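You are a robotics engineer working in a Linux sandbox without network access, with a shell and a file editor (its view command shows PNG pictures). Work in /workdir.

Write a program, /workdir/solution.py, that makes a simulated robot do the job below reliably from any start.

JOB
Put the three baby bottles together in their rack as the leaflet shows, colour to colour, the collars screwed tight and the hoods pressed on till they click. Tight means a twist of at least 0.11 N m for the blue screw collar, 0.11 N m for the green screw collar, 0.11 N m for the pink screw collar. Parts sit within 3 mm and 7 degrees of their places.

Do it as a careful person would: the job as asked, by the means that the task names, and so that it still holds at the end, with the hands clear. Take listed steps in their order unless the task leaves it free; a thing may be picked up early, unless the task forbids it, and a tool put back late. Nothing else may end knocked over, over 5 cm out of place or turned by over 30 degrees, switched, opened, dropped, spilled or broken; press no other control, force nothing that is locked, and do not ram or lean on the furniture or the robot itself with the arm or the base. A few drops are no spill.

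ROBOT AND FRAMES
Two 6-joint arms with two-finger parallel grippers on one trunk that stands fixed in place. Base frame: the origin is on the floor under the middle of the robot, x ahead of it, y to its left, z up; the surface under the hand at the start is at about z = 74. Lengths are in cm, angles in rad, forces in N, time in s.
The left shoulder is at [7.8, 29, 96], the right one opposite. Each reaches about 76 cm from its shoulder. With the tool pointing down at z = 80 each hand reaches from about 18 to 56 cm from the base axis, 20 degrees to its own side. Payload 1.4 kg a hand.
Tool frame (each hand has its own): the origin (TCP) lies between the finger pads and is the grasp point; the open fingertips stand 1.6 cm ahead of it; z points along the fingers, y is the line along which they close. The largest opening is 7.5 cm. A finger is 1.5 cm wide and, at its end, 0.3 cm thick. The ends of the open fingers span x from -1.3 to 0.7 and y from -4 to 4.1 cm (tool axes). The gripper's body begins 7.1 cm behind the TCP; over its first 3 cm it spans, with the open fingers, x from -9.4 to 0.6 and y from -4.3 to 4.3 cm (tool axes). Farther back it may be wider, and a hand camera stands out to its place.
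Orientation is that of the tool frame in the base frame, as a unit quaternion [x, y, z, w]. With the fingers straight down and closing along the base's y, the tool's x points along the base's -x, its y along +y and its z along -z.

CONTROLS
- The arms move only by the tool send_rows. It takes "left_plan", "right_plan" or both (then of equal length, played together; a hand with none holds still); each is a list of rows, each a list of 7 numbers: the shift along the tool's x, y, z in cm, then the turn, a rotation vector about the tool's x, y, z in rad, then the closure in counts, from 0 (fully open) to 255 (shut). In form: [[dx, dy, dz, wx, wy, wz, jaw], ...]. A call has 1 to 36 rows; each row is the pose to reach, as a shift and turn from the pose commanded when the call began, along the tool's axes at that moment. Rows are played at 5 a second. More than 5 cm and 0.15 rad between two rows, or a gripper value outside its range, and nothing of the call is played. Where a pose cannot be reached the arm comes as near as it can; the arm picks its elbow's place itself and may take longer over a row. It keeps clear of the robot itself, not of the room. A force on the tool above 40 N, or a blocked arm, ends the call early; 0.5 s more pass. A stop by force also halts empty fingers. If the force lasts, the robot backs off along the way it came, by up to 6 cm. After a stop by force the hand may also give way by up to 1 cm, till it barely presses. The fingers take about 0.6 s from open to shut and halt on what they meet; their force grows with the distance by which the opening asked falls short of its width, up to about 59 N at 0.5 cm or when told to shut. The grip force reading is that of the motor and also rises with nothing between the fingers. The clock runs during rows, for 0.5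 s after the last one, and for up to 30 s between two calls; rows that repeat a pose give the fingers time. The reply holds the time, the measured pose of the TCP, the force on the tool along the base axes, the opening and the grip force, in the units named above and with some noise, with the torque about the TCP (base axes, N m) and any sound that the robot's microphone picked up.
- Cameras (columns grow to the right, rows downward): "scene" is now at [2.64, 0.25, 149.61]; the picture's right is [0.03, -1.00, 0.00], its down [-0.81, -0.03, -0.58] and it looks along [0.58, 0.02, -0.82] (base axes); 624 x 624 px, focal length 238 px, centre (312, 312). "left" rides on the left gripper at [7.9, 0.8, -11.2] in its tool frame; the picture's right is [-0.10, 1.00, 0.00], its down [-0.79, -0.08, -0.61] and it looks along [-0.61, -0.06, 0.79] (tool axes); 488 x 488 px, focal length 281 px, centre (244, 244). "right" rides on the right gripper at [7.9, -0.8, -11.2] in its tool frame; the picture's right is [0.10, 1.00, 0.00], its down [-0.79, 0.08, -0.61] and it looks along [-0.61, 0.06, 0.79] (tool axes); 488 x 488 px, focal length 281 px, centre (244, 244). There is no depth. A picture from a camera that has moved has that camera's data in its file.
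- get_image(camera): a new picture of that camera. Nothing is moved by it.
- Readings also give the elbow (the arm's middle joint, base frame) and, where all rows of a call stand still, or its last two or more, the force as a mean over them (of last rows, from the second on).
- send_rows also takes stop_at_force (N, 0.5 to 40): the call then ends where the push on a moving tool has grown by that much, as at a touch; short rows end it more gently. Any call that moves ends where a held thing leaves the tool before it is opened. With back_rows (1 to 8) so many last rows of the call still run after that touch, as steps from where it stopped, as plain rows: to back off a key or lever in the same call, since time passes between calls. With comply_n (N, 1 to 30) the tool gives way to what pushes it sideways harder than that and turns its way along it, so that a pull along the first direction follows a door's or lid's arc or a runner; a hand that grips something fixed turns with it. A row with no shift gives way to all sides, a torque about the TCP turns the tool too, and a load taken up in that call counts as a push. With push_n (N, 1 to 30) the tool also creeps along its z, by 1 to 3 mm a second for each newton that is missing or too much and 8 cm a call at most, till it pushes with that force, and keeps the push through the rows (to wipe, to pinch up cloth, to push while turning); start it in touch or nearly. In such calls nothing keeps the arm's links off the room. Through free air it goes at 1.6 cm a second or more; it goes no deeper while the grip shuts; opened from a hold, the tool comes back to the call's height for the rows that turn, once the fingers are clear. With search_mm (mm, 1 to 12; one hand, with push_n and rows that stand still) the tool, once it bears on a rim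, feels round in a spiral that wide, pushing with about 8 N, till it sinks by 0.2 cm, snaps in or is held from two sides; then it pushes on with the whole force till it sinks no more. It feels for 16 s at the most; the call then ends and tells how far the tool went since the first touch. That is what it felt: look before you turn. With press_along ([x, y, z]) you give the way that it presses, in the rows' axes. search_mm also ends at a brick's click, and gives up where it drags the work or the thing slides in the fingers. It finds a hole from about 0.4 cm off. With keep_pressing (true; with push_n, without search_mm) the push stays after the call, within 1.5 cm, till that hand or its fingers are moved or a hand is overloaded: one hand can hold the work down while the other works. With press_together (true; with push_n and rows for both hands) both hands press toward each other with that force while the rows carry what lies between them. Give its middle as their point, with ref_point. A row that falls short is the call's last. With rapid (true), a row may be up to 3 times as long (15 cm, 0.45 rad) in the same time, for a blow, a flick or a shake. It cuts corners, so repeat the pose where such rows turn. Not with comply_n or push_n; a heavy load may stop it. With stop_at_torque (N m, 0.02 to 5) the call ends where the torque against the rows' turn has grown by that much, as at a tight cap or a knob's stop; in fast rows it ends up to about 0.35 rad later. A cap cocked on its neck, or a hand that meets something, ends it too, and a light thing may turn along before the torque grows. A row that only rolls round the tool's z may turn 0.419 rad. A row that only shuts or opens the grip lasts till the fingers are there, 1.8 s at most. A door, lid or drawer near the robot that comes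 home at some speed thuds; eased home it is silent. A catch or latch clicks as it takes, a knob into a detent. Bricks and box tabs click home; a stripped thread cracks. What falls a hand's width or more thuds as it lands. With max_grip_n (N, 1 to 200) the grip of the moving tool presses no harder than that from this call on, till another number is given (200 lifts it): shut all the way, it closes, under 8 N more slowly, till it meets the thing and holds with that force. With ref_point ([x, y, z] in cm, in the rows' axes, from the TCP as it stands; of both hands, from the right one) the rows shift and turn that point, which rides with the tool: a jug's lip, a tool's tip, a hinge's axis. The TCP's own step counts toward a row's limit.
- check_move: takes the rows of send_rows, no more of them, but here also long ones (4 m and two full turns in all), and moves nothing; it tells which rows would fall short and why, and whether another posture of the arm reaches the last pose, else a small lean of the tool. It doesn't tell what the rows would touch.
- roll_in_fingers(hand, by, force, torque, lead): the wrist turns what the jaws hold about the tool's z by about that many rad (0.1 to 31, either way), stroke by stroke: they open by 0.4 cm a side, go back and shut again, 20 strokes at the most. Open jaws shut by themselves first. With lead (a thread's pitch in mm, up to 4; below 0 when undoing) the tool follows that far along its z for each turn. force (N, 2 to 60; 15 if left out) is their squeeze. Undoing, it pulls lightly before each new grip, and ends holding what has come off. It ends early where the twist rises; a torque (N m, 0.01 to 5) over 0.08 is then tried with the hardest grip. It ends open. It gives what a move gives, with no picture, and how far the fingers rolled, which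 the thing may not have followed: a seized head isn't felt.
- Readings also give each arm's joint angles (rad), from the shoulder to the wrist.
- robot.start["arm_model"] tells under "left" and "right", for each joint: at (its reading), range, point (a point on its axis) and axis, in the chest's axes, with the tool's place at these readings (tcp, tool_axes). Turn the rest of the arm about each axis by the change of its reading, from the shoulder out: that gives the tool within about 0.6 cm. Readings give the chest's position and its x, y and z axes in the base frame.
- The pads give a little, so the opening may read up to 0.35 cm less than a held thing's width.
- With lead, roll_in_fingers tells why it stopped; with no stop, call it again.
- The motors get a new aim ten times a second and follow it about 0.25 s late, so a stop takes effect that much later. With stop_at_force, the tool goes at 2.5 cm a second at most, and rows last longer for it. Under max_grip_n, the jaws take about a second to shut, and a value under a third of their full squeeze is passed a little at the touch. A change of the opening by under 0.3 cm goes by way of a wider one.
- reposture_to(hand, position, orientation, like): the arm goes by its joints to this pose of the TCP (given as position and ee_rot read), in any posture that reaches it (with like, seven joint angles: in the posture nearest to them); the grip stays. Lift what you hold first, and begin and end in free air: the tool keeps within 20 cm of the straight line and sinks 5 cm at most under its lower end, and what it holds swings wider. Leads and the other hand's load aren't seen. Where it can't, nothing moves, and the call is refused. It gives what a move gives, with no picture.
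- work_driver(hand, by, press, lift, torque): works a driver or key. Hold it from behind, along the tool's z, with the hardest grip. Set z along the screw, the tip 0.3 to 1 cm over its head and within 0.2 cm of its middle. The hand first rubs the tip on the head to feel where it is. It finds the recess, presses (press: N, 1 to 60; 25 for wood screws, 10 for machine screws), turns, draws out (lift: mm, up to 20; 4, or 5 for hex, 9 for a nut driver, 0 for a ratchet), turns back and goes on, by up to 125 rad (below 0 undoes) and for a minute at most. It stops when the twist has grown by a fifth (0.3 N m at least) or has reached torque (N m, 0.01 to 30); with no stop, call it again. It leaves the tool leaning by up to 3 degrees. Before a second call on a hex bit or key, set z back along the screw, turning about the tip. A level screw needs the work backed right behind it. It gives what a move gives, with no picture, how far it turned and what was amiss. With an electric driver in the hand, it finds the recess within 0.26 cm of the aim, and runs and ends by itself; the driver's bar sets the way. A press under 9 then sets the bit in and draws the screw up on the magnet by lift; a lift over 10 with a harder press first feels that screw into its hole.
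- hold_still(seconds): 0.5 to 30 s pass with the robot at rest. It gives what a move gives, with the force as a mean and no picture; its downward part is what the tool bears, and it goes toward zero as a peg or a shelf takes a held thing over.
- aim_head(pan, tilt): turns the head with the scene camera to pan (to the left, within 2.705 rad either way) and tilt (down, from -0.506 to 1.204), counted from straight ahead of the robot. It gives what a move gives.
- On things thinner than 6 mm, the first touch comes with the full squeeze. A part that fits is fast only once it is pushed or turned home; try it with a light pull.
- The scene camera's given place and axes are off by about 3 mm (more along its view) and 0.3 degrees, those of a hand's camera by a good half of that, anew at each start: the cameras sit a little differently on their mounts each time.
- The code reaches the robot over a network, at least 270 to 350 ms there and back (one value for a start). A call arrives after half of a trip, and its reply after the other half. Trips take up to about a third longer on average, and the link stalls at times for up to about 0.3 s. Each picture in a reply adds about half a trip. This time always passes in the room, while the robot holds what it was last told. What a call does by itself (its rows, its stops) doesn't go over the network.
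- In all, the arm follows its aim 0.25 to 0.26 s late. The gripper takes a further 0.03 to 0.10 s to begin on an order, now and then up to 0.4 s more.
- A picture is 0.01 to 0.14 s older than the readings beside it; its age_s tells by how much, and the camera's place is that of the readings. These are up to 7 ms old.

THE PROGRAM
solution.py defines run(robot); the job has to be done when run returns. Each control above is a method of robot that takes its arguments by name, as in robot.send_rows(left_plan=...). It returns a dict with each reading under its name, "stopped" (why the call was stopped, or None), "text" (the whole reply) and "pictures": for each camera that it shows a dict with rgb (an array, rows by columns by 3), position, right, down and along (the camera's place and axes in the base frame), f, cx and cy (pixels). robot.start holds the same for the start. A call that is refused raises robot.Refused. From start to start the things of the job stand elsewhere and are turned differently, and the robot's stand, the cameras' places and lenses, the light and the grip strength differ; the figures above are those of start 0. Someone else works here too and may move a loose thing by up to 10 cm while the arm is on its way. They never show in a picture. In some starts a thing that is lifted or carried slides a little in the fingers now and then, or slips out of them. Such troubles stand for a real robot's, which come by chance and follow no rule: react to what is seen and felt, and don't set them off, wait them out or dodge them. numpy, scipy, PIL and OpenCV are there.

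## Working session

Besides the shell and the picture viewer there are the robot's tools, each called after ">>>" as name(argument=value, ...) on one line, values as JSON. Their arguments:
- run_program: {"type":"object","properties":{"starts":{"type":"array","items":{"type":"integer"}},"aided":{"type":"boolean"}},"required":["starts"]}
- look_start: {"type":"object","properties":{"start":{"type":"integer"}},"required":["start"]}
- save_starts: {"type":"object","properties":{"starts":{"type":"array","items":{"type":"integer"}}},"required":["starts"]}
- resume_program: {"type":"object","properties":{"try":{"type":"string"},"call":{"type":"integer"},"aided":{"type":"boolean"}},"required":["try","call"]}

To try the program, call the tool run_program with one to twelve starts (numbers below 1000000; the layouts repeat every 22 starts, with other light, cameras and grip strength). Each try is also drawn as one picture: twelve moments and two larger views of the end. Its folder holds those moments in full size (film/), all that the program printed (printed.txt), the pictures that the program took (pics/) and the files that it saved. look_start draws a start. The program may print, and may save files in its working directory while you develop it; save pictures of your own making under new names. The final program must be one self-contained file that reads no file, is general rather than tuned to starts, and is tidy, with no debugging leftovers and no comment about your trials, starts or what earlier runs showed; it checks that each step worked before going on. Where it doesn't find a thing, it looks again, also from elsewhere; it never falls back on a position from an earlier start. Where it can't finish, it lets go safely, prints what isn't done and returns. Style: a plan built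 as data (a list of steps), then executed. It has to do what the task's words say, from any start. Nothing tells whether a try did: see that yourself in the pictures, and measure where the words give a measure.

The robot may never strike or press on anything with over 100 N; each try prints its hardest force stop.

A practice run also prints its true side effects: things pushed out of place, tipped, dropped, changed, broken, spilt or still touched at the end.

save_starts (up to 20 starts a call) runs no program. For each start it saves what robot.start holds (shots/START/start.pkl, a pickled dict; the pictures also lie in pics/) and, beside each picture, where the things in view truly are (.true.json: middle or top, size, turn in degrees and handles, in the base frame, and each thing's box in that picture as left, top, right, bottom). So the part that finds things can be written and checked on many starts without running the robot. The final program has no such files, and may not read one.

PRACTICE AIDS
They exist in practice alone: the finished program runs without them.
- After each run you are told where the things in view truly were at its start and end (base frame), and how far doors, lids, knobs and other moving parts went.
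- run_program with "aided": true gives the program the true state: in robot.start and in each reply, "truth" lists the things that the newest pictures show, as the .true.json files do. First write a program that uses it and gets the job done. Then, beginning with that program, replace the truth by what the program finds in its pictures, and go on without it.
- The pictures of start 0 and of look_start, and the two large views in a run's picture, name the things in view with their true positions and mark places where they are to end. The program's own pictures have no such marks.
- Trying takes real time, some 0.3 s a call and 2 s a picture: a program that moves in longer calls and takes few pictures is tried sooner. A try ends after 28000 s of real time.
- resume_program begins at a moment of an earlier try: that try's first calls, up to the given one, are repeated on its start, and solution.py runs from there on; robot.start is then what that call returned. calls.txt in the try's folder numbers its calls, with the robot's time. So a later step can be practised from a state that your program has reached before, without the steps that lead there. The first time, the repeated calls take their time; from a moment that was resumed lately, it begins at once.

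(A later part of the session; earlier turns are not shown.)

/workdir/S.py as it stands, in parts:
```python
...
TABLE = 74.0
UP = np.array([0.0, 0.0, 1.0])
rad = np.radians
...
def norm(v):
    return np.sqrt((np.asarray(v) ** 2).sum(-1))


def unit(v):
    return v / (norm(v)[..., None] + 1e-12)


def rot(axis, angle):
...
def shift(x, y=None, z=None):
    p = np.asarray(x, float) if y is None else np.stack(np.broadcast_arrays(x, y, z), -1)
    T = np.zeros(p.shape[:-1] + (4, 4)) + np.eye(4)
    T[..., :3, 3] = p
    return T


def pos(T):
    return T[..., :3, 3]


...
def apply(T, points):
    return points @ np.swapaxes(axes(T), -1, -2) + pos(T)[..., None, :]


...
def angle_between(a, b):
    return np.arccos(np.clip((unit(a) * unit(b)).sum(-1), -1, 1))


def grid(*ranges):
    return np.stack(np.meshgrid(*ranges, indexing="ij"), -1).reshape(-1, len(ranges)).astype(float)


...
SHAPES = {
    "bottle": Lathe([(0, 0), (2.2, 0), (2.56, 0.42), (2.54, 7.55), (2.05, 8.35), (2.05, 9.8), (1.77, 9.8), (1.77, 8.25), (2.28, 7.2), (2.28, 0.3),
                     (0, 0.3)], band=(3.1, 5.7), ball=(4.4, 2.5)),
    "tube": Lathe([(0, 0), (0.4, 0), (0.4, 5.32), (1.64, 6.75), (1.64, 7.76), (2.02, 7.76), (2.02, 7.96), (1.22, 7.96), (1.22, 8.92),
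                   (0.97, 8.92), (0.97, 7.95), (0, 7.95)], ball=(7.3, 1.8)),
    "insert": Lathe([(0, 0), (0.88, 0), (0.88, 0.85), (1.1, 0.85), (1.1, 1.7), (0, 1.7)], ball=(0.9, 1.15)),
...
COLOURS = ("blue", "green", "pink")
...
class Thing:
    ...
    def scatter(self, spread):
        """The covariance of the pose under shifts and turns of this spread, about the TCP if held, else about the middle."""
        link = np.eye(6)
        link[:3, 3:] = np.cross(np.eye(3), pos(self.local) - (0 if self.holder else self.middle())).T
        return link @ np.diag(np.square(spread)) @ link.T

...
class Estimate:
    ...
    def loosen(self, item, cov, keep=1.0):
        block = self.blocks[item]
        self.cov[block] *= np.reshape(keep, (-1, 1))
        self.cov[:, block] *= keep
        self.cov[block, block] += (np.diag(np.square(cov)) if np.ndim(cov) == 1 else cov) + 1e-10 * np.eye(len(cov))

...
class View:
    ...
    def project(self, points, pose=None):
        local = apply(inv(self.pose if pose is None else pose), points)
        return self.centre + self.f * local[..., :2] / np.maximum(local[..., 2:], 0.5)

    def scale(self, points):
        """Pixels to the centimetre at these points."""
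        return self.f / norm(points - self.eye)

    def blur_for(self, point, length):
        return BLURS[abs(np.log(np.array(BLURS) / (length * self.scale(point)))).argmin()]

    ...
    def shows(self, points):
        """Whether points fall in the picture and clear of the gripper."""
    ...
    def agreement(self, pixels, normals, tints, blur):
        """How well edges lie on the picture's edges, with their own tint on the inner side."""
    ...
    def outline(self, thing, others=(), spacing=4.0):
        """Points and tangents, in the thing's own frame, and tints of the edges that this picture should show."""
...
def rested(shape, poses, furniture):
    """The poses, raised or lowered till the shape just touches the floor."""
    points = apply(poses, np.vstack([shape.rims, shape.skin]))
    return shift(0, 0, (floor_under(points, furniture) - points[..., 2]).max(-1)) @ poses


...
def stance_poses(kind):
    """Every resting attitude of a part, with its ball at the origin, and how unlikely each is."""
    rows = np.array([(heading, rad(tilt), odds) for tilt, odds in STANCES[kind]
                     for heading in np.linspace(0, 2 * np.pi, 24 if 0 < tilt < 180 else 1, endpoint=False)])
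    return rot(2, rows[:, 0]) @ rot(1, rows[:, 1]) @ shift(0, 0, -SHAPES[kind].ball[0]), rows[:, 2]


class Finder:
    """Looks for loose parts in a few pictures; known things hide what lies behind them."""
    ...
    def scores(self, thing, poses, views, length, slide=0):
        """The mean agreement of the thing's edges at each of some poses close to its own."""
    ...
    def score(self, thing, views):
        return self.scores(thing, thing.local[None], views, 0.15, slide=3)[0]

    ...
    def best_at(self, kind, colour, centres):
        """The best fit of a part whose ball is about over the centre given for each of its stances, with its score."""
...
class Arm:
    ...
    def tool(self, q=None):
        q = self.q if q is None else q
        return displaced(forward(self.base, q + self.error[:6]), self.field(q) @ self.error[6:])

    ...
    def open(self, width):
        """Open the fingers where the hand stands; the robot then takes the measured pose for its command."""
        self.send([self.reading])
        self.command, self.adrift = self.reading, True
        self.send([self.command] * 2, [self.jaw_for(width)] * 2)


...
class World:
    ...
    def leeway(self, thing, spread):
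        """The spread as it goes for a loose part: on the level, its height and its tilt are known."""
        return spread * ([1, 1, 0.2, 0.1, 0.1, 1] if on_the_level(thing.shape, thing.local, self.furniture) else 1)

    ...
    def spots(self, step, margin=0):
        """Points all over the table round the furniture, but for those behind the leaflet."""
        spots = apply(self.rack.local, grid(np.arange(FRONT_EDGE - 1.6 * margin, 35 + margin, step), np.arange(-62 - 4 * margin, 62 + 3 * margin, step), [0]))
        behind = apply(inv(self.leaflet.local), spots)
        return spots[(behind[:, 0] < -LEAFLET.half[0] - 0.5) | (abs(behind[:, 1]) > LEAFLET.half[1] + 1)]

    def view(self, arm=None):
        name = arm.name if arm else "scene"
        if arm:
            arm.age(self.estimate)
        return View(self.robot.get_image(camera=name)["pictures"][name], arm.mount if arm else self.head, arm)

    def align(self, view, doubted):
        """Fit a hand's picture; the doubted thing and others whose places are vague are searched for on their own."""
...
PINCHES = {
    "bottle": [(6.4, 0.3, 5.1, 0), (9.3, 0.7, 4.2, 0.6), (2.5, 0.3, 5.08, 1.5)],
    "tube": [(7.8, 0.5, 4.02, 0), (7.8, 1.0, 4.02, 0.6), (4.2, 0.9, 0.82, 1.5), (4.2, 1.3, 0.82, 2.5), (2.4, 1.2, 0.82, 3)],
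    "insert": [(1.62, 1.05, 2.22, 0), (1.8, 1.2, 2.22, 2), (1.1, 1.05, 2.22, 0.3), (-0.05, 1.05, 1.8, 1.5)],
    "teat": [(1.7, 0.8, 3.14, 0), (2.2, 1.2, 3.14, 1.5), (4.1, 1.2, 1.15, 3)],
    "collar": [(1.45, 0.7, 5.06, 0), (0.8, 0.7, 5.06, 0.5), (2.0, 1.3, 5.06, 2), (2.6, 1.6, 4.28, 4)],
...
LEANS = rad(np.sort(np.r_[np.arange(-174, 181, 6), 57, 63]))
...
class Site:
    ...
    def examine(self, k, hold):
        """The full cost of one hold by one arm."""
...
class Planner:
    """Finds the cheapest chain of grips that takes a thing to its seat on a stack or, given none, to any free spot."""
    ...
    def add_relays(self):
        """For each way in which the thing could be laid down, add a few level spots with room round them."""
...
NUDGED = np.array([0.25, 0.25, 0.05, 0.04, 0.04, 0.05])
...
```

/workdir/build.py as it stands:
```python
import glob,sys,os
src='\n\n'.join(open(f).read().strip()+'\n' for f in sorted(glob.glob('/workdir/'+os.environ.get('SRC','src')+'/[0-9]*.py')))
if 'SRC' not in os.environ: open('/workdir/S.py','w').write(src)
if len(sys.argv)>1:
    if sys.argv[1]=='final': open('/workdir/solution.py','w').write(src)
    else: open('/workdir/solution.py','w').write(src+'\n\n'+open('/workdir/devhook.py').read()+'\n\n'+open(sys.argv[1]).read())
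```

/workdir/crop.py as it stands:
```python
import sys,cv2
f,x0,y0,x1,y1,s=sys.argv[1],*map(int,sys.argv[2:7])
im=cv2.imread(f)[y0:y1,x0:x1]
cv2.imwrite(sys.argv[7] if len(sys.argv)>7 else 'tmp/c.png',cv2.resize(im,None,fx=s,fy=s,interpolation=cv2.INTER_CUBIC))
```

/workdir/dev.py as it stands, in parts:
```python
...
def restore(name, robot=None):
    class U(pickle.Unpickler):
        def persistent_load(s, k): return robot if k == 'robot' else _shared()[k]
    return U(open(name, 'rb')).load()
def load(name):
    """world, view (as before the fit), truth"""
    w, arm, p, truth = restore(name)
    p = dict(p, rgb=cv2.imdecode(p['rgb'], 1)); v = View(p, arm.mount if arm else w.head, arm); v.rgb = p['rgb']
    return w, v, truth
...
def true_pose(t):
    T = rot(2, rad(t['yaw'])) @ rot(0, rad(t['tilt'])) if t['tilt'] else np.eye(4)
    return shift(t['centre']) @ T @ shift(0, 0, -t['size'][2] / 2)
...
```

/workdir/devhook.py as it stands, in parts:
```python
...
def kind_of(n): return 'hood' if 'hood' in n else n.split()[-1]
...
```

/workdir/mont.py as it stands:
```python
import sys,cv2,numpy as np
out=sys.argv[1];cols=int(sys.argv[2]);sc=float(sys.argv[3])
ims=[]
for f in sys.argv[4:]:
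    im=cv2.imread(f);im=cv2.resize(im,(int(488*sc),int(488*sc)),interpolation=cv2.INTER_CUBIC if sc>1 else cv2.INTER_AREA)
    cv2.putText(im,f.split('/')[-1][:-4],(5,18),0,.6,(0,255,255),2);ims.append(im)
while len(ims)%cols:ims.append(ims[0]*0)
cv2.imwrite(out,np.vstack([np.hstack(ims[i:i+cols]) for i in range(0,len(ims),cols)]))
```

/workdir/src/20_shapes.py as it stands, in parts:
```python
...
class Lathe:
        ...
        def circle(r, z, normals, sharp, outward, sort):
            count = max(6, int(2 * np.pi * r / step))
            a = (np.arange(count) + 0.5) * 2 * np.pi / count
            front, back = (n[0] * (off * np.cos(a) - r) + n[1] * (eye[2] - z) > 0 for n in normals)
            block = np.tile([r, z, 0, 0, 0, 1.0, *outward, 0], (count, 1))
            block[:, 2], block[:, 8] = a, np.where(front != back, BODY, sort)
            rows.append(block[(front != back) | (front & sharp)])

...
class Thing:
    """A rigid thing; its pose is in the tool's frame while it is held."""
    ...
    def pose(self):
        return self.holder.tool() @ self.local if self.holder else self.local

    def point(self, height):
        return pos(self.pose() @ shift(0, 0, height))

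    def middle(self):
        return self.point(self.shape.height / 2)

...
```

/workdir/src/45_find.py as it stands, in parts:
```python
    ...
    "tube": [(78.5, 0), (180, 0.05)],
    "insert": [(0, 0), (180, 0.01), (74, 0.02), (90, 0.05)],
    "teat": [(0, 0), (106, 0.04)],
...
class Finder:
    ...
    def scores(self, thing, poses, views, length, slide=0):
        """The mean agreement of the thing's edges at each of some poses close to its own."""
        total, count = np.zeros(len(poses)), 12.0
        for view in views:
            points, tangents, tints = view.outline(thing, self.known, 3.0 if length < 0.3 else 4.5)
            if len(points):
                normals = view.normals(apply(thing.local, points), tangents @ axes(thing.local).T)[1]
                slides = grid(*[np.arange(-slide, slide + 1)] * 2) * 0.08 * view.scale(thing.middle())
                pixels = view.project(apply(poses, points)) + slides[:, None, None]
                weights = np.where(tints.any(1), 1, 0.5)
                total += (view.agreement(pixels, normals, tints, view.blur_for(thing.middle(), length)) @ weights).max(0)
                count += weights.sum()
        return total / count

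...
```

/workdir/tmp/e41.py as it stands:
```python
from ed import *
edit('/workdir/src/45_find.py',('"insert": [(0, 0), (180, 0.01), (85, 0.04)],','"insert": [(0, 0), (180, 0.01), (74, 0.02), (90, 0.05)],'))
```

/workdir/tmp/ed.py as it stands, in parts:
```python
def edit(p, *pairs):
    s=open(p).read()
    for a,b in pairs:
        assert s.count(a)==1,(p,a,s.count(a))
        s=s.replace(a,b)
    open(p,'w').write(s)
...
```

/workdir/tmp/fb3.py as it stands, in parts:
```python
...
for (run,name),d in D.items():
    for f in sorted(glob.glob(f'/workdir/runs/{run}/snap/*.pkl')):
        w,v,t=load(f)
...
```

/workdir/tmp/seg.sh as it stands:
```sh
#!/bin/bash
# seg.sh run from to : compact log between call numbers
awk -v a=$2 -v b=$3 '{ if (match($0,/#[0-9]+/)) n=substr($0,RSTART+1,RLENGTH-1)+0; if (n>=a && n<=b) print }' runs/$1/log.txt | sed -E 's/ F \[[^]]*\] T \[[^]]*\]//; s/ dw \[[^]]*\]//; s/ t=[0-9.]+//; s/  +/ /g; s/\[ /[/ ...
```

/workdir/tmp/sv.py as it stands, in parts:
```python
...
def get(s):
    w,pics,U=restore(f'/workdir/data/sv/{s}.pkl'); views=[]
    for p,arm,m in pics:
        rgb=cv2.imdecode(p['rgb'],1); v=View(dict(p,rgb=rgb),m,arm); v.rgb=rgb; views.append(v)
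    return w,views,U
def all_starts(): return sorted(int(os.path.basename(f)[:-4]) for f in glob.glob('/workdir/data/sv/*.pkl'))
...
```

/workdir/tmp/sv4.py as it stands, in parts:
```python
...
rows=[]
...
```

View /workdir/tmp/m.png

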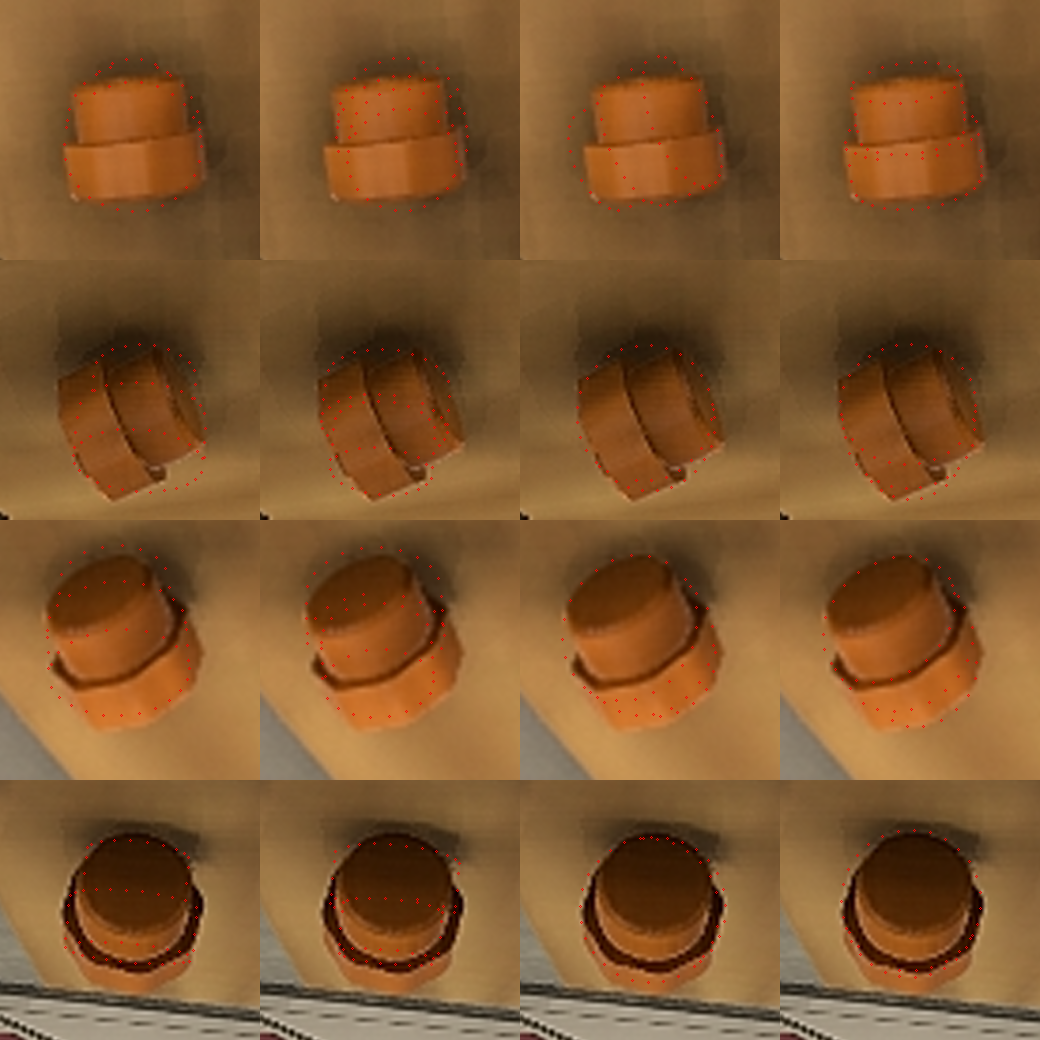

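```bash
cd /workdir/tmp && cat > li.py <<'EOF'
from dev import *
ims=[]
for a in sys.argv[1:]:
    run,n=a.split(':'); w,v,T=load(f'/workdir/runs/{run}/snap/{int(n):04d}.pkl')
    t=min([t for t in w.things if t.kind=='insert' and not t.seated],key=lambda t:norm(t.middle()-pos(v.tool)))
    fit=w.align(v,t); tr=min([x for x in T if 'insert' in x['name']],key=lambda x:norm(t.middle()-x['centre']))
    print(a,tr,'axis est',t.pose()[:3,2],'sight',unit(t.middle()-v.eye))
    F=Finder([v],w.furniture,[o for o in w.things if o is not t],w.spots(3)); res=[]
    for tilt in (60,67,74,82,90,106):
        for h in np.arange(0,360,7.5):
            th=Thing('insert',rested(t.shape,shift(t.point(.9))@rot(2,rad(h))@rot(1,rad(tilt))@shift(0,0,-.9),w.furniture))
            poses=shift(grid(*[np.arange(-6,7)*.08]*2,[0]))@th.local; s=F.scores(th,poses,[v],.1); th.local=poses[s.argmax()]; res.append((s.max(),tilt,h,th))
    row=[]
    for tilt in (60,74,90):
        s,_,h,th=max([r for r in res if r[1]==tilt],key=lambda r:r[0]); print('   ',tilt,h,round(s,2),round(F.score(th,[v]),2))
        c=v.project(t.middle()[None])[0]; k=170/(1.9*v.scale(t.middle()))
        im=cv2.warpAffine(v.rgb[...,::-1].copy(),np.array([[k,0,170-k*c[0]],[0,k,170-k*c[1]]]),(340,340),flags=cv2.INTER_CUBIC)
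        for q in (v.project(apply(th.local,v.outline(th,F.known,1.5)[0]))-c)*k+170: cv2.circle(im,tuple(q.astype(int)),1,(255,255,0))
        row.append(im)
    ims.append(np.hstack(row))
cv2.imwrite('m.png',np.vstack(ims))
EOF
python3 li.py 043_start73:292 043_start73:295 043_start73:331; sed -n 1,124p ../src/20_shapes.py | grep -n "def edges" -A42
```

```text
043_start73:292 {'name': 'vent insert', 'centre': [39.5, 19.2, 75.9], 'size': [2.3, 2.3, 1.8], 'yaw': -101.0, 'tilt': 73, 'foot_top_z': [74.1, 77.7]} axis est [ 1.   -0.01  0.09] sight [ 0.38 -0.05 -0.92]
    60 0.0 0.58 0.54
    74 0.0 0.65 0.54
    90 0.0 0.5 0.5
043_start73:295 {'name': 'vent insert', 'centre': [39.5, 19.2, 75.9], 'size': [2.3, 2.3, 1.8], 'yaw': -101.0, 'tilt': 73, 'foot_top_z': [74.1, 77.7]} axis est [-0. -0.  1.] sight [ 0.39  0.75 -0.53]
    60 232.5 0.54 0.54
    74 0.0 0.63 0.52
    90 247.5 0.43 0.51
043_start73:331 {'name': 'vent insert', 'centre': [39.5, 19.2, 75.9], 'size': [2.3, 2.3, 1.8], 'yaw': -101.0, 'tilt': 73, 'foot_top_z': [74.1, 77.7]} axis est [-0.59 -0.8   0.09] sight [ 0.75 -0.27 -0.6 ]
    60 0.0 0.55 0.5
    74 0.0 0.69 0.57
    90 352.5 0.64 0.57
67:    def edges(self, eye, step):
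68-        """Points, tangents and sorts of the outline, the creases and the band's borders as the eye sees them."""
69-        off, bearing = np.hypot(*eye[:2]) + 1e-9, np.arctan2(eye[1], eye[0])
70-        rows = []
71-
72-        def circle(r, z, normals, sharp, outward, sort):
73-            count = max(6, int(2 * np.pi * r / step))
74-            a = (np.arange(count) + 0.5) * 2 * np.pi / count
75-            front, back = (n[0] * (off * np.cos(a) - r) + n[1] * (eye[2] - z) > 0 for n in normals)
76-            block = np.tile([r, z, 0, 0, 0, 1.0, *outward, 0], (count, 1))
77-            block[:, 2], block[:, 8] = a, np.where(front != back, BODY, sort)
78-            rows.append(block[(front != back) | (front & sharp)])
79-
80-        for i, (start, run, n) in enumerate(zip(self.section, self.runs, self.normals)):
81-            cosine = (start[0] - n[1] * (eye[2] - start[1]) / n[0]) / off if abs(n[0]) > 1e-6 and start[0] + run[0] / 2 > 0 else 2
82-            if abs(cosine) < 1:
83-                points, tangents = along_line([start, start + run], step)
84-                banded = (self.band[0] < points[:, 1]) & (points[:, 1] < self.band[1]) if self.band else np.zeros(len(points))
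85-                for sign in (1, -1):
86-                    rows.append(np.c_[points, np.full(len(points), sign * np.arccos(cosine)), tangents,
87-                                      np.tile([0, *n], (len(points), 1)), BODY + banded])
88-            if start[0] > 0:
89-                circle(*start, (self.normals[i - 1], n), self.normals[i - 1] @ n < 0.64, unit(self.normals[i - 1] + n), CREASE)
90-        for z, way in zip(self.band or (), (-1, 1)):
91-            circle(self.radius + 0.01, z, [(1, 0), (1, 0)], True, (0, way), BAND)
92-        r, z, a, dr, dz, round_, nr, nz, sorts = np.vstack(rows).T
93-        c, s = np.cos(a + bearing), np.sin(a + bearing)
94-        points, tangents = np.stack([r * c, r * s, z], 1), np.stack([dr * c - round_ * s, dr * s + round_ * c, dz], 1)
95-        across = unit(np.cross(tangents, points - eye))
96-        way = np.where((across * np.stack([nr * c, nr * s, nz], 1)).sum(1) < 0, -1, 1)[:, None]
97-        sorts[(sorts == BODY) & self.hides(points + 0.2 * way * across + 0.3 * unit(eye - points), 2 * points - eye)] = CREASE
98-        shown = ~self.hides(points, eye)
99-        return points[shown], (tangents * way)[shown], sorts[shown].astype(int)
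100-
101-
102-class Slab:
103-    """A box that stands on z = 0 with its middle over the origin."""
104-
105-    def __init__(self, *size):
106-        self.half = np.array(size, float) / 2
107-        self.height = size[2]
108-        self.middle, self.reach = self.half * UP, norm(self.half)
109-
--
114:    def edges(self, eye, step):
115-        corners = self.half[:2] * np.array([[1, 1], [1, -1], [-1, -1], [-1, 1], [1, 1]])
116-        lines = []
117-        for a, b in zip(corners[:-1], corners[1:]):
118-            z = 0 if (a + b) @ (eye[:2] - a) > 0 else self.height
119-            lines.append(along_line([[*a, z], [*b, z]], 2 * step))
120-        points, tangents = map(np.vstack, zip(*lines))
121-        return points, tangents, np.full(len(points), BODY)
122-
123-
124-# A ball is the height and radius of the plainest blob of a part.
```

View /workdir/tmp/m.png

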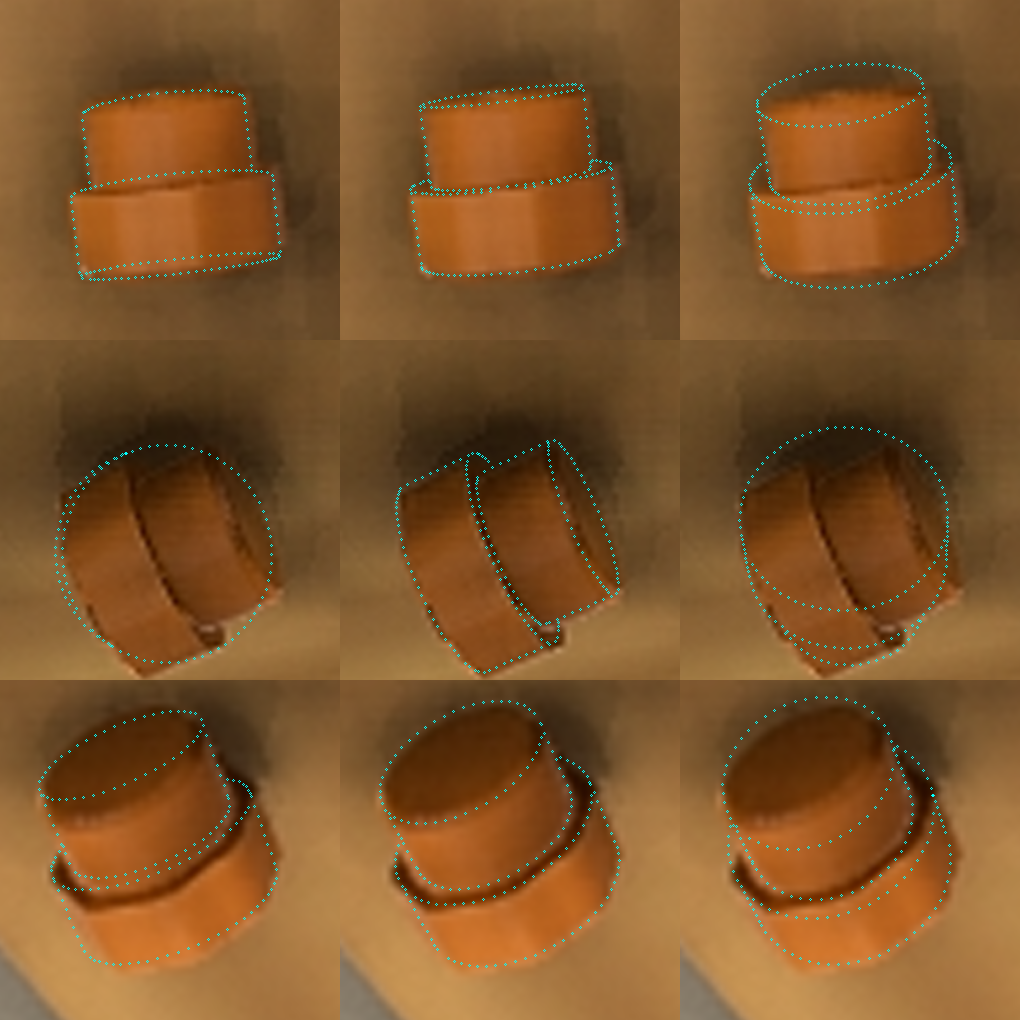

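```bash
cd /workdir/tmp && cat > ins0.py <<'EOF'
from dev import *
import random; random.seed(1); rows=[]
for r in sorted(glob.glob('/workdir/runs/04[23]_*')):
    for f in sorted(glob.glob(r+'/snap/*.pkl')):
        w,arm,p,T=restore(f)
        if not arm or arm.held or not T: continue
        eye=pos(arm.tool()@arm.camera); ax=(arm.tool()@arm.camera)[:3,2]
        for t in w.things:
            if t.kind=='insert' and not t.seated and not t.holder and norm(t.middle()-eye)<24 and unit(t.middle()-eye)@ax>.9:
                c=[x for x in T if 'insert' in x['name'] and norm(t.middle()-x['centre'])<2.2]
                if c: rows.append((f,w.things.index(t),c[0]['tilt'],c[0]['yaw']))
print(Counter(r[2] for r in rows))
up=[r for r in rows if r[2]<20]; random.shuffle(up); keep=[r for r in rows if r[2]>=20]+up[:40]
pickle.dump(keep,open('ins.pkl','wb')); print(len(keep))
for k,g in Counter((r[0][14:25],r[2],r[3]) for r in keep if 20<r[2]<160).items(): print(k,g)
EOF
time python3 ins0.py | head -30
```

```text
Counter({0: 232, 73: 43, 180: 22, 90: 10, 170: 1})
116
('042_start77', 90, 29.0) 2
('043_start65', 90, -91.0) 3
('043_start65', 73, 96.0) 8
('043_start65', 73, 147.0) 1
('043_start73', 73, -101.0) 17
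('043_start73', 73, 85.0) 17
('043_start73', 90, 90.0) 5
real	0m6.149s
user	0m3.257s
sys	0m1.371s
```

```bash
cd /workdir/tmp && cat > ins1.py <<'EOF'
from dev import *
import time
rows=pickle.load(open('ins.pkl','rb')); data=[]
for f,i,tilt,yaw in rows:
    w,v,T=load(f); t=w.things[i]; w.estimate.loosen(t,t.scatter(w.leeway(t,NUDGED))); w.align(v,t)
    if v.shows(t.middle()+grid([-1,1],[-1,1],[0])).all(): data.append((w,v,t,tilt,yaw,f))
print(len(data))
def cls(t): return 0 if t<30 else 2 if t>150 else 1
sc=Finder.scores
for k,top,slide in ((1,4,3),(.64,4,3),(.45,4,3),(.45,4,1),(.33,4,1)):
    Finder.scores=lambda s,th,p,vs,length,slide=0,k=k,S=slide: sc(s,th,p,vs,length*k,min(slide,S))
    C=np.zeros((3,3),int); H={}; t0=time.time(); sco=[]
    for w,v,t,tilt,yaw,f in data:
        F=Finder([v],w.furniture,[o for o in w.things if o is not t],w.spots(3))
        s,th=F.best_at('insert',None,np.tile(t.point(.9)*[1,1,0]+TABLE*UP,(len(stance_poses('insert')[0]),1)))
        got=np.degrees(angle_between(th.local[:3,2],UP)); C[cls(tilt),cls(got)]+=1; sco.append(s)
        if cls(tilt)==cls(got)==1: H.setdefault((f[18:25],yaw),[]).append(int(np.degrees(np.arctan2(th.local[1,2],th.local[0,2]))))
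    print(k,top,slide,C.tolist(),'score',np.percentile(sco,[0,10,50]).round(2),f'{time.time()-t0:.0f}s'); print('    ',list(H.values()))
EOF
time python3 ins1.py | head -30
```

```text
113
1 4 3 [[38, 0, 0], [15, 37, 0], [1, 9, 13]] score [0.   0.   0.59] 15s
     [[166, 0], [-115, 27, -125, 25, -134, 32, 33], [-100, 101, -112, -110, 5, -103, -103, -111, 109, -3, -164, -4, 0], [-111, -112, -116, -115, -117, -120, 140, 153, -144, -23, -26], [-152, -169, 179, -179]]
0.64 4 3 [[38, 0, 0], [10, 42, 0], [0, 8, 15]] score [0.   0.   0.66] 16s
     [[-58], [-3], [-117, 30, -149, 29, -134, 31, 33], [-106, 1, -112, 4, -128, 3, -110, 1, -113, -113, 105, 0, 3, 2, 0], [-118, -27, -110, -116, -116, -26, -122, -27, -120, -28, -28, -29, -32, -26], [-152, 11, -179, -176]]
0.45 4 3 [[38, 0, 0], [4, 48, 0], [0, 4, 19]] score [0.   0.   0.67] 16s
     [[-58, -60], [1, -1], [26, 30, 26, 29, 26, 29, 30], [3, 2, 8, -1, 0, 2, 2, 2, 8, 3, 105, 0, 3, 2, 2], [-30, -28, -25, -27, -25, -28, -26, -28, -25, -34, -24, -30, -28, -24, -29, -29, -29], [-1, 1, 1, 176, -163]]
0.45 4 1 [[38, 0, 0], [4, 48, 0], [0, 4, 19]] score [0.   0.   0.67] 15s
     [[-58, -60], [1, -1], [26, 30, 26, 29, 26, 29, 30], [3, 2, 8, -1, 0, 2, 2, 2, 8, 3, 105, 0, 3, 2, 2], [-30, -28, -25, -27, -25, -28, -26, -28, -25, -34, -24, -30, -28, -24, -29, -29, -29], [-1, 1, 1, 176, -163]]
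0.33 4 1 [[38, 0, 0], [4, 48, 0], [1, 2, 20]] score [0.  0.  0.7] 16s
     [[-58, -60], [1, -1], [26, 30, 26, 30, 26, 32, 30], [3, 2, 8, -1, 0, 2, 2, 2, 8, 3, -2, -1, 1, 0, 2], [-30, -28, -25, -27, -25, -28, -26, -28, -25, -34, -24, -30, -28, -31, -30, -29, -29], [-1, 1, 0, 4, 3]]
real	1m45.901s
user	2m7.819s
sys	0m1.158s
```

```bash
cd /workdir && cat tmp/svall.sh; cat tmp/sv2.py | head -50; ls tmp/*.out tmp/sv*.txt 2>/dev/null | head
```

```text
cd /workdir; python3 build.py; cd tmp; (python3 sv.py 0 $@ > a.txt 2>&1 & python3 sv.py 1 $@ > b.txt 2>&1; wait); sort -n a.txt b.txt | cut -c1-330
from sv import *
ims=[]
for a in sys.argv[1:]:
    s,x,y=map(float,a.split(',')); w,views,U=get(int(s)); u=min(U,key=lambda u:norm(np.array(u['centre'][:2])-[x,y])); k=kind_of(u['name'])
    col=next((c for c in COLOURS if c in u['name']),None); th=Thing(k,true_pose(u),col); F=Finder(views,w.furniture,w.things,w.spots(.6)); c=th.point(th.shape.ball[0])
    sc,found=F.best_at(k,col,np.tile(c,(len(stance_poses(k)[0]),1)))
    print(s,u['name'],u['centre'],u['tilt'],u['yaw'],'ball',c,'rack',pos(w.rack.local),'taken',F.taken(c,th.shape.ball[1]),'spot',norm((F.spots-c)[:,:2]).min().round(2),'best_at %.2f'%sc,found.middle(),found.local[:3,2],th.local[:3,2])
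    row=[]
    for v in F.witnesses(th.middle()):
        p=v.project(th.middle()[None])[0];h=7*v.scale(c);kk=130/h
        im=cv2.warpAffine(v.rgb[...,::-1].copy(),np.array([[kk,0,130-kk*p[0]],[0,kk,130-kk*p[1]]]),(260,260),flags=cv2.INTER_CUBIC)
        P=v.outline(found,F.known)[0]
        if len(P):
            for q in (v.project(apply(found.local,P))-p)*kk+130: cv2.circle(im,tuple(q.astype(int)),1,(0,0,255))
        row.append(im)
    ims.append(np.hstack(row+[np.zeros((260,260,3),'u1')]*(3-len(row))))
cv2.imwrite('m.png',np.vstack(ims))
```

```bash
cd /workdir && cat > tmp/e42.py <<'EOF'
from ed import *
edit('/workdir/src/45_find.py',
("""        \"\"\"The mean agreement of the thing's edges at each of some poses close to its own.\"\"\"
        total, count = np.zeros(len(poses)), 12.0
""","""        \"\"\"The mean agreement of the thing's edges at each of some poses close to its own; a small part is looked at more sharply.\"\"\"
        total, count, sharp = np.zeros(len(poses)), 12.0, length * min(1, thing.shape.ball[1] / 1.8) ** 2
"""),
("view.blur_for(thing.middle(), length)) @ weights)","view.blur_for(thing.middle(), sharp)) @ weights)"))
EOF
cd tmp && python3 e42.py && cd .. && cat tmp/sv.py | head -50 && time bash tmp/svall.sh | head -40
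```

```text
from dev import *
import time
def get(s):
    w,pics,U=restore(f'/workdir/data/sv/{s}.pkl'); views=[]
    for p,arm,m in pics:
        rgb=cv2.imdecode(p['rgb'],1); v=View(dict(p,rgb=rgb),m,arm); v.rgb=rgb; views.append(v)
    return w,views,U
def all_starts(): return sorted(int(os.path.basename(f)[:-4]) for f in glob.glob('/workdir/data/sv/*.pkl'))
def do(s):
    w,views,U=get(s); t0=time.time(); F=Finder(views,w.furniture,w.things,w.spots(0.6)); found=[]
    for (k,c),n in PARTS.items(): found+=F.find(k,c,n,0.42)
    out=[];used=set()
    for t in found:
        m=[(i,u) for i,u in enumerate(U) if kind_of(u['name'])==t.kind and norm(t.middle()-u['centre'])<2.2]
        F.known.remove(t); sc=F.score(t,F.witnesses(t.middle())); F.known.append(t)
        tilt=np.degrees(angle_between(t.local[:3,2],UP))
        if not m and t.colour=='pink' and t.kind!='bottle' and sc>0.55: continue
        if not m: out.append(f'FALSE? {t}{t.middle()[:2].round()} t{tilt:.0f} s{sc:.2f}')
        else:
            used.add(m[0][0]);u=m[0][1]
            if abs(tilt-u['tilt'])>20 or (t.kind!='bottle' and u['tilt']>20 and u['tilt']<160 and angle_between(t.local[:3,2],true_pose(u)[:3,2])>0.4): out.append(f'pose {t}{t.middle()[:2].round()} t{tilt:.0f}/{u["tilt"]}')
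            elif sc<0.48: out.append(f'weak {t} {sc:.2f}')
    out+=[f"MISSED {u['name']}{u['centre']} t{u['tilt']}" for i,u in enumerate(U) if i not in used]
    print(s,f'{len(found)}/{len(U)} {time.time()-t0:.0f}s',*out,sep=' | ',flush=True)
if __name__=='__main__':
    for s in ([int(a) for a in sys.argv[2:]] or all_starts())[int(sys.argv[1])::2]: do(s)
0 | 18/16 15s | pose insert[35. 20.] t180/0
1 | 17/16 31s | pose insert[ 62. -15.] t74/0 | weak tube 0.43 | MISSED vent tube[64.2, 31.0, 75.3] t78
2 | 18/16 26s
3 | 18/16 33s | weak teat 0.45
4 | 18/16 14s
5 | 18/16 29s
6 | 18/17 33s | pose insert[37. 41.] t58/0 | pose tube[22. 25.] t84/84
7 | 18/16 33s | pose insert[62. 45.] t74/180 | weak tube 0.41
8 | 18/16 26s | pose insert[66. 48.] t74/0 | weak tube 0.46
9 | 18/17 27s
10 | 18/16 33s | pose tube[28. 10.] t78/78
11 | 18/17 15s
12 | 18/16 47s | weak green bottle 0.46 | weak pink bottle 0.47
13 | 18/16 25s
14 | 18/16 25s | weak tube 0.48
15 | 18/16 15s | pose tube[53. 25.] t79/78
16 | 18/16 32s | pose insert[62. 54.] t74/0 | weak teat 0.44
17 | 18/16 40s | weak tube 0.44
18 | 18/16 27s
19 | 18/16 44s | pose insert[69. 59.] t74/0 | weak pink bottle 0.47
20 | 18/16 24s
21 | 18/16 37s
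22 | 18/16 37s | FALSE? tube[27. 29.] t82 s0.35 | MISSED vent tube[33.4, 42.5, 75.3] t78
23 | 18/16 14s | pose insert[ 62. -15.] t74/0 | pose insert[60.  0.] t74/0
24 | 18/16 27s | weak tube 0.45
25 | 18/16 23s
27 | 18/16 29s
28 | 17/17 43s | pose insert[21. 35.] t180/0 | MISSED vent tube[21.6, 25.0, 75.7] t84
29 | 18/16 27s | pose insert[63. 45.] t74/180 | weak tube 0.45
31 | 18/17 24s
33 | 18/17 32s
34 | 18/16 15s
36 | 18/16 25s | weak tube 0.46
50 | 18/17 24s | pose insert[21. 35.] t180/0 | pose tube[22. 25.] t85/84
55 | 18/17 25s | pose insert[58. 13.] t59/0 | weak teat 0.46 | weak teat 0.43
63 | 18/16 31s | pose insert[62. 13.] t74/0 | pose insert[70. 60.] t74/0 | weak pink bottle 0.44
real	8m29.551s
user	16m42.459s
sys	0m6.369s
```

```bash
cd /workdir && cat > tmp/e43.py <<'EOF'
from ed import *
edit('/workdir/src/45_find.py',
("total, count, sharp = np.zeros(len(poses)), 12.0, length * min(1, thing.shape.ball[1] / 1.8) ** 2\n","total, count = np.zeros(len(poses)), 12.0\n"),
("a small part is looked at more sharply.","from close by, a small part is looked at more sharply."),
("""                total += (view.agreement(pixels, normals, tints, view.blur_for(thing.middle(), sharp)) @ weights).max(0)
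""","""                blur = view.blur_for(thing.middle(), length * min(1, 5.5 * thing.shape.ball[1] ** 2 / view.scale(thing.middle())))
                total += (view.agreement(pixels, normals, tints, blur) @ weights).max(0)
"""),("(74, 0.02), (90, 0.05)","(74, 0.035), (90, 0.055)"))
EOF
cd tmp && python3 e43.py && cd .. && python3 build.py && cd tmp && sed -i 's/^for k,top,slide in .*/for k,top,slide in ((1,4,3),):/' ins1.py && python3 ins1.py && cat > sv3.py <<'EOF'
from sv import *
out=[]
for s in all_starts():
    w,views,U=get(s)
    for u in U:
        if 'insert' in u['name']:
            known=[Thing(kind_of(x['name']),true_pose(x),next((c for c in COLOURS if c in x['name']),None)) for x in U if kind_of(x['name']) in ('collar','hood')]
            F=Finder(views,w.furniture,w.things+known,w.spots(3))
            sc,th=F.best_at('insert',None,np.tile(np.r_[u['centre'][:2],TABLE],(len(stance_poses('insert')[0]),1)))
            got=np.degrees(angle_between(th.local[:3,2],UP))
            out.append(sc)
            if abs(got-u['tilt'])>20: print(s,u['centre'],u['tilt'],round(got),round(sc,2))
print(len(out),np.percentile(out,[0,5,50]))
EOF
python3 sv3.py | head -30
```

```text
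113
1 4 3 [[38, 0, 0], [6, 46, 0], [0, 2, 21]] score [0.   0.   0.67] 14s
     [[-66, -59], [1, -1], [26, 30, 26, 29, 29, 28, 30], [4, 0, 6, 0, 0, 2, 2, 1, 8, 1, -3, -4, 4, 4, 0], [-28, -28, -27, -25, -28, -28, -27, -33, -24, -30, -34, -28, -29, -26, -29], [-1, 2, 2, 178, 8]]
23 [59.7, 0.2, 74.9] 0 74 0.65
23 [61.3, -14.9, 74.9] 0 74 0.71
29 [62.3, 44.6, 74.9] 180 74 0.65
50 [21.2, 35.5, 74.9] 0 180 0.61
50 [36.7, 41.5, 74.9] 0 58 0.56
63 [61.4, 12.8, 74.9] 0 74 0.67
63 [68.9, 58.6, 74.9] 0 74 0.57
108 [0.53 0.57 0.76]
```

```bash
cd /workdir && bash tmp/seg.sh 043_start72 49 62 200 | head -40; cat tmp/crop.py; grep -l "STEP secure" runs/04[0-3]*/log.txt | while read f; do awk '/^STEP secure/{p=1;next} /^STEP/{p=0} p&&/^(PICK|SET_DOWN|TROUBLE)|closed/{print FILENAME, $0}' $f | cut -c6-190; done | head -30
```

```text
 #49 LOOK q=0.83 n=733 r dp [-0.1 -0.18 -0.07] 
FOUND blue collar[69 -42]t0 green collar[31 -32]t0 pink collar[31 -10]t0 blue hood[58 -32]t0 green hood[52 -48]t0 pink hood[25 -41]t4 insert[35 25]t0 insert[21 35]t180 insert[37 42]t0 blue bottle[29 0
STEP secure tube None #49 cpu=57
 plan tube cost inf legs 0 sites 1
PICK tube [21.26 25.09 75.69] t85 left lean -84 w0.82 d2.5 final False fall 0.05 rest [29.15 9.7 74.43] t79
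 #50 r 10r at [26.96 -32.15 115.57] miss [-0.3 -0.03 0.47] dq [-1 -18 -3 -2 4 4] w 7.48
 #51 l 11r at [22.81 23.74 81.04] miss [-0.22 0.04 -0.08] dq [0 5 2 2 2 2] w 2.72
 #52 LOOK q=0.83 n=374 l dp [-0.2 0.1 0.14] tube:[0.07 0.2 -0.06]/1d s0.89n190 ERR [-0.24 0.27 0.01] t83/84
 seek insert r13 -> 0.28 [21.2 35.47 74.85] t180
 #53 l 6r at [21.96 24.75 77.94] miss [-0.28 -0.07 -0.05] dq [-7 2 5 0 1 1] w 2.72
 #54 LOOK q=0.79 n=355 l dp [-0.16 0.08 -0.1] tube:[0.03 0. 0.04]/0d s0.78n235 ERR [-0.2 0.27 0.04] t84/84
 #55 l 4r at [21.83 25.16 77.08] miss [-0.11 0.03 0.17] dq [1 -3 -1 10 1 3] w 2.72
 #56 l 2r at [21.82 25.17 77.06] miss [-0.12 0.04 0.14] dq [0 -3 0 9 0 1] w 2.71
 #57 l 2r at [21.81 25.16 77.03] miss [-0.18 0.03 0.05] dq [0 1 0 6 1 0] w 2.71
 #58 !! heard: thud, thud
 #58 closed 0.01 10.1
 #61 l 5r at [23.65 23.9 81.23] miss [0.42 -0.04 0.03] dq [4 -1 -8 -5 0 3] w 1.99
TROUBLE secure tube None the tube was missed by the fingers
attempt:2145 < secure:1835 < put_aside:1825 < pick:1903 < forget:1723
STEP free_hands #61 cpu=60
 #62 l 6r at [23.69 23.91 86.26] miss [0.04 0.01 0.03] dq [0 -1 -1 1 -2 -3] w 1.99
STEP secure tube None #62 cpu=60
STEP seat bottle blue #62 cpu=60
from dev import *
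import sys
# crop.py kind run:call ... : crops round the true place of the nearest thing of that kind
kind=sys.argv[1]; ims=[]
for a in sys.argv[2:]:
    run,n=a.split(':'); w,v,T=load(f'/workdir/runs/{run}/snap/{int(n):04d}.pkl')
    ts=[t for t in w.things if t.kind==kind and not t.seated]
    t=min(ts,key=lambda t:norm(t.middle()-pos(v.tool)))
    fit=w.align(v,t)
    c=v.project(t.middle()[None])[0]; s=v.scale(t.middle()); h=max(2.2,t.shape.reach*1.4)*s; k=130/h
    M=np.array([[k,0,130-k*c[0]],[0,k,130-k*c[1]]])
    im=cv2.warpAffine(v.rgb[...,::-1].copy(),M,(260,260),flags=cv2.INTER_CUBIC)
    ang=np.degrees(angle_between(v.eye-t.middle(),t.pose()[:3,2]))
    cv2.putText(im,f'{run[-2:]}:{n} a{ang:.0f}',(3,14),0,.5,(0,255,255)); ims.append(im)
while len(ims)%4: ims.append(0*ims[0])
cv2.imwrite('m.png',np.vstack([np.hstack(ims[i:i+4]) for i in range(0,len(ims),4)]))
042_start52/log.txt PICK tube [30.32 35.34 75.29] t78 left lean -84 w4.02 d0.6 final False fall 0.05 rest [39.44 -3.36 74.43] t79
042_start52/log.txt   #35 closed 3.76 17.5
042_start52/log.txt SET_DOWN tube [30.42 35.4  79.2 ] t77 left lean -84 w3.89 d0.6 final False fall 0.05 rest [39.43 -3.35 74.43] t79
042_start59/log.txt PICK tube [32.53 24.79 75.72] t85 left lean -84 w4.02 d0 final False fall 0.05 rest [43.96  2.88 74.43] t79
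042_start59/log.txt   #35 closed 3.77 19.1
042_start59/log.txt SET_DOWN tube [32.44 24.84 79.74] t83 left lean -83 w3.87 d0 final False fall 0.05 rest [43.94  2.87 74.43] t79
042_start85/log.txt PICK tube [33.59 42.16 75.74] t83 left lean -84 w4.02 d0 final False fall 0.05 rest [44.64 42.46 75.23] t79
042_start85/log.txt   #34 closed 3.76 19.0
042_start85/log.txt SET_DOWN tube [33.92 42.59 79.83] t84 left lean -84 w3.86 d0 final False fall 0.05 rest [39.62 52.13 74.43] t79
043_start72/log.txt PICK tube [21.26 25.09 75.69] t85 left lean -84 w0.82 d2.5 final False fall 0.05 rest [29.15  9.7  74.43] t79
043_start72/log.txt   #58 closed 0.01 10.1
043_start72/log.txt TROUBLE secure tube None the tube was missed by the fingers
```

```bash
cd /workdir && python3 mont.py 2>/dev/null; python3 - <<'EOF'
import cv2,numpy as np
a=[cv2.imread(f'/workdir/runs/043_start72/snap/{n:04d}.jpg') for n in (52,54)]
cv2.imwrite('/workdir/tmp/m.png',cv2.resize(np.hstack(a),None,fx=.7,fy=.7,interpolation=cv2.INTER_AREA))
EOF
cd tmp; cat > et.py <<'EOF'
from dev import *
job,step=restore('/workdir/runs/043_start72/step0049.pkl'); w=job.world
t=min([t for t in w.things if t.kind=='tube'],key=lambda t:t.middle()[0])
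print('tube foot',t.point(0),'flange',t.point(7.8),'rack',pos(w.rack.local),[pos(f.local) for f in w.furniture])
for o in w.things:
    if o.kind in SHAPES and norm(o.middle()-t.middle())<16: print(o,o.middle())
P=Planner(w,t); P.add_relays(); s=P.sites[0]; H=P.holds; n=len(LEANS)
for i,p in enumerate(PINCHES['tube']):
    row=[]
    for h in range(i*n,(i+1)*n):
        if np.isfinite(s.bounds[0,h].min()+H.costs[h]): row.append(f'{np.degrees(LEANS[h-i*n]):.0f}:{s.bounds[0,h].min():.1f}/{s.examine(0,h):.1f}')
    print(p,*row)
EOF
python3 et.py | cut -c1-300
```

```text
tube foot [24.24 28.39 75.27] flange [19.03 22.62 76.01] rack [41.27 -2.11 74.  ] [array([41.27, -2.11, 74.  ]), array([38.41, 28.43, 74.  ]), array([ 38.33, -32.73,  74.  ])]
insert [34.76 24.53 75.65]
insert [21.19 35.46 74.85]
pink bottle [32.02 35.64 79.7 ]
tube [21.26 25.09 75.69]
(7.8, 0.5, 4.02, 0) -120:0.7/inf -114:0.4/inf -108:0.3/inf -102:0.2/inf -96:0.1/inf -90:0.1/inf -84:0.1/inf -78:0.2/inf -72:0.4/inf -66:0.5/inf -60:0.6/inf -54:0.7/inf -48:1.1/inf -42:3.2/inf 48:0.5/inf 54:0.5/inf 57:0.4/inf 60:0.4/inf 63:0.4/inf 66:0.3/inf 72:0.3/inf 78:0.4/inf 84:0.4/inf 90:0.5/in
(7.8, 1.0, 4.02, 0.6) -120:0.2/inf -114:0.2/inf -108:0.1/inf -102:0.1/inf -96:0.1/5.9 -90:0.1/inf -84:0.1/inf -78:0.2/inf -72:0.3/inf -66:0.3/inf -60:0.4/inf -54:0.5/inf -48:0.8/inf -42:2.4/inf 42:1.6/inf 48:0.3/inf 54:0.3/inf 57:0.2/inf 60:0.2/inf 63:0.2/inf 66:0.2/inf 72:0.2/inf 78:0.3/inf 84:0.3/
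(4.2, 0.9, 0.82, 1.5) -120:0.7/inf -114:0.3/inf -108:0.2/inf -102:0.2/inf -96:0.1/inf -90:0.1/3.6 -84:0.1/2.2 -78:0.1/3.3 -72:0.2/inf -66:0.4/inf -60:0.6/inf -54:0.8/inf -48:0.9/inf 102:4.1/4.2 108:5.7/6.3
(4.2, 1.3, 0.82, 2.5) -120:0.2/inf -114:0.2/inf -108:0.1/inf -102:0.1/inf -96:0.1/4.3 -90:0.1/2.0 -84:0.1/1.1 -78:0.1/2.2 -72:0.1/3.5 -66:0.3/inf -60:0.3/inf -54:0.4/inf -48:0.6/inf 90:0.8/3.5 96:1.9/2.8 102:3.2/3.2 108:4.5/4.5 114:5.7/5.7 120:6.8/8.3
(2.4, 1.2, 0.82, 3) -114:1.4/inf -108:1.2/inf -102:1.0/inf -96:0.8/inf -90:0.6/inf -84:0.6/inf -78:0.5/inf -72:0.6/inf -66:0.5/inf -60:0.6/inf -54:0.7/inf -48:0.8/inf -42:1.0/inf -36:1.8/inf -30:3.1/inf 72:1.2/inf 78:1.4/inf 84:2.1/inf
```

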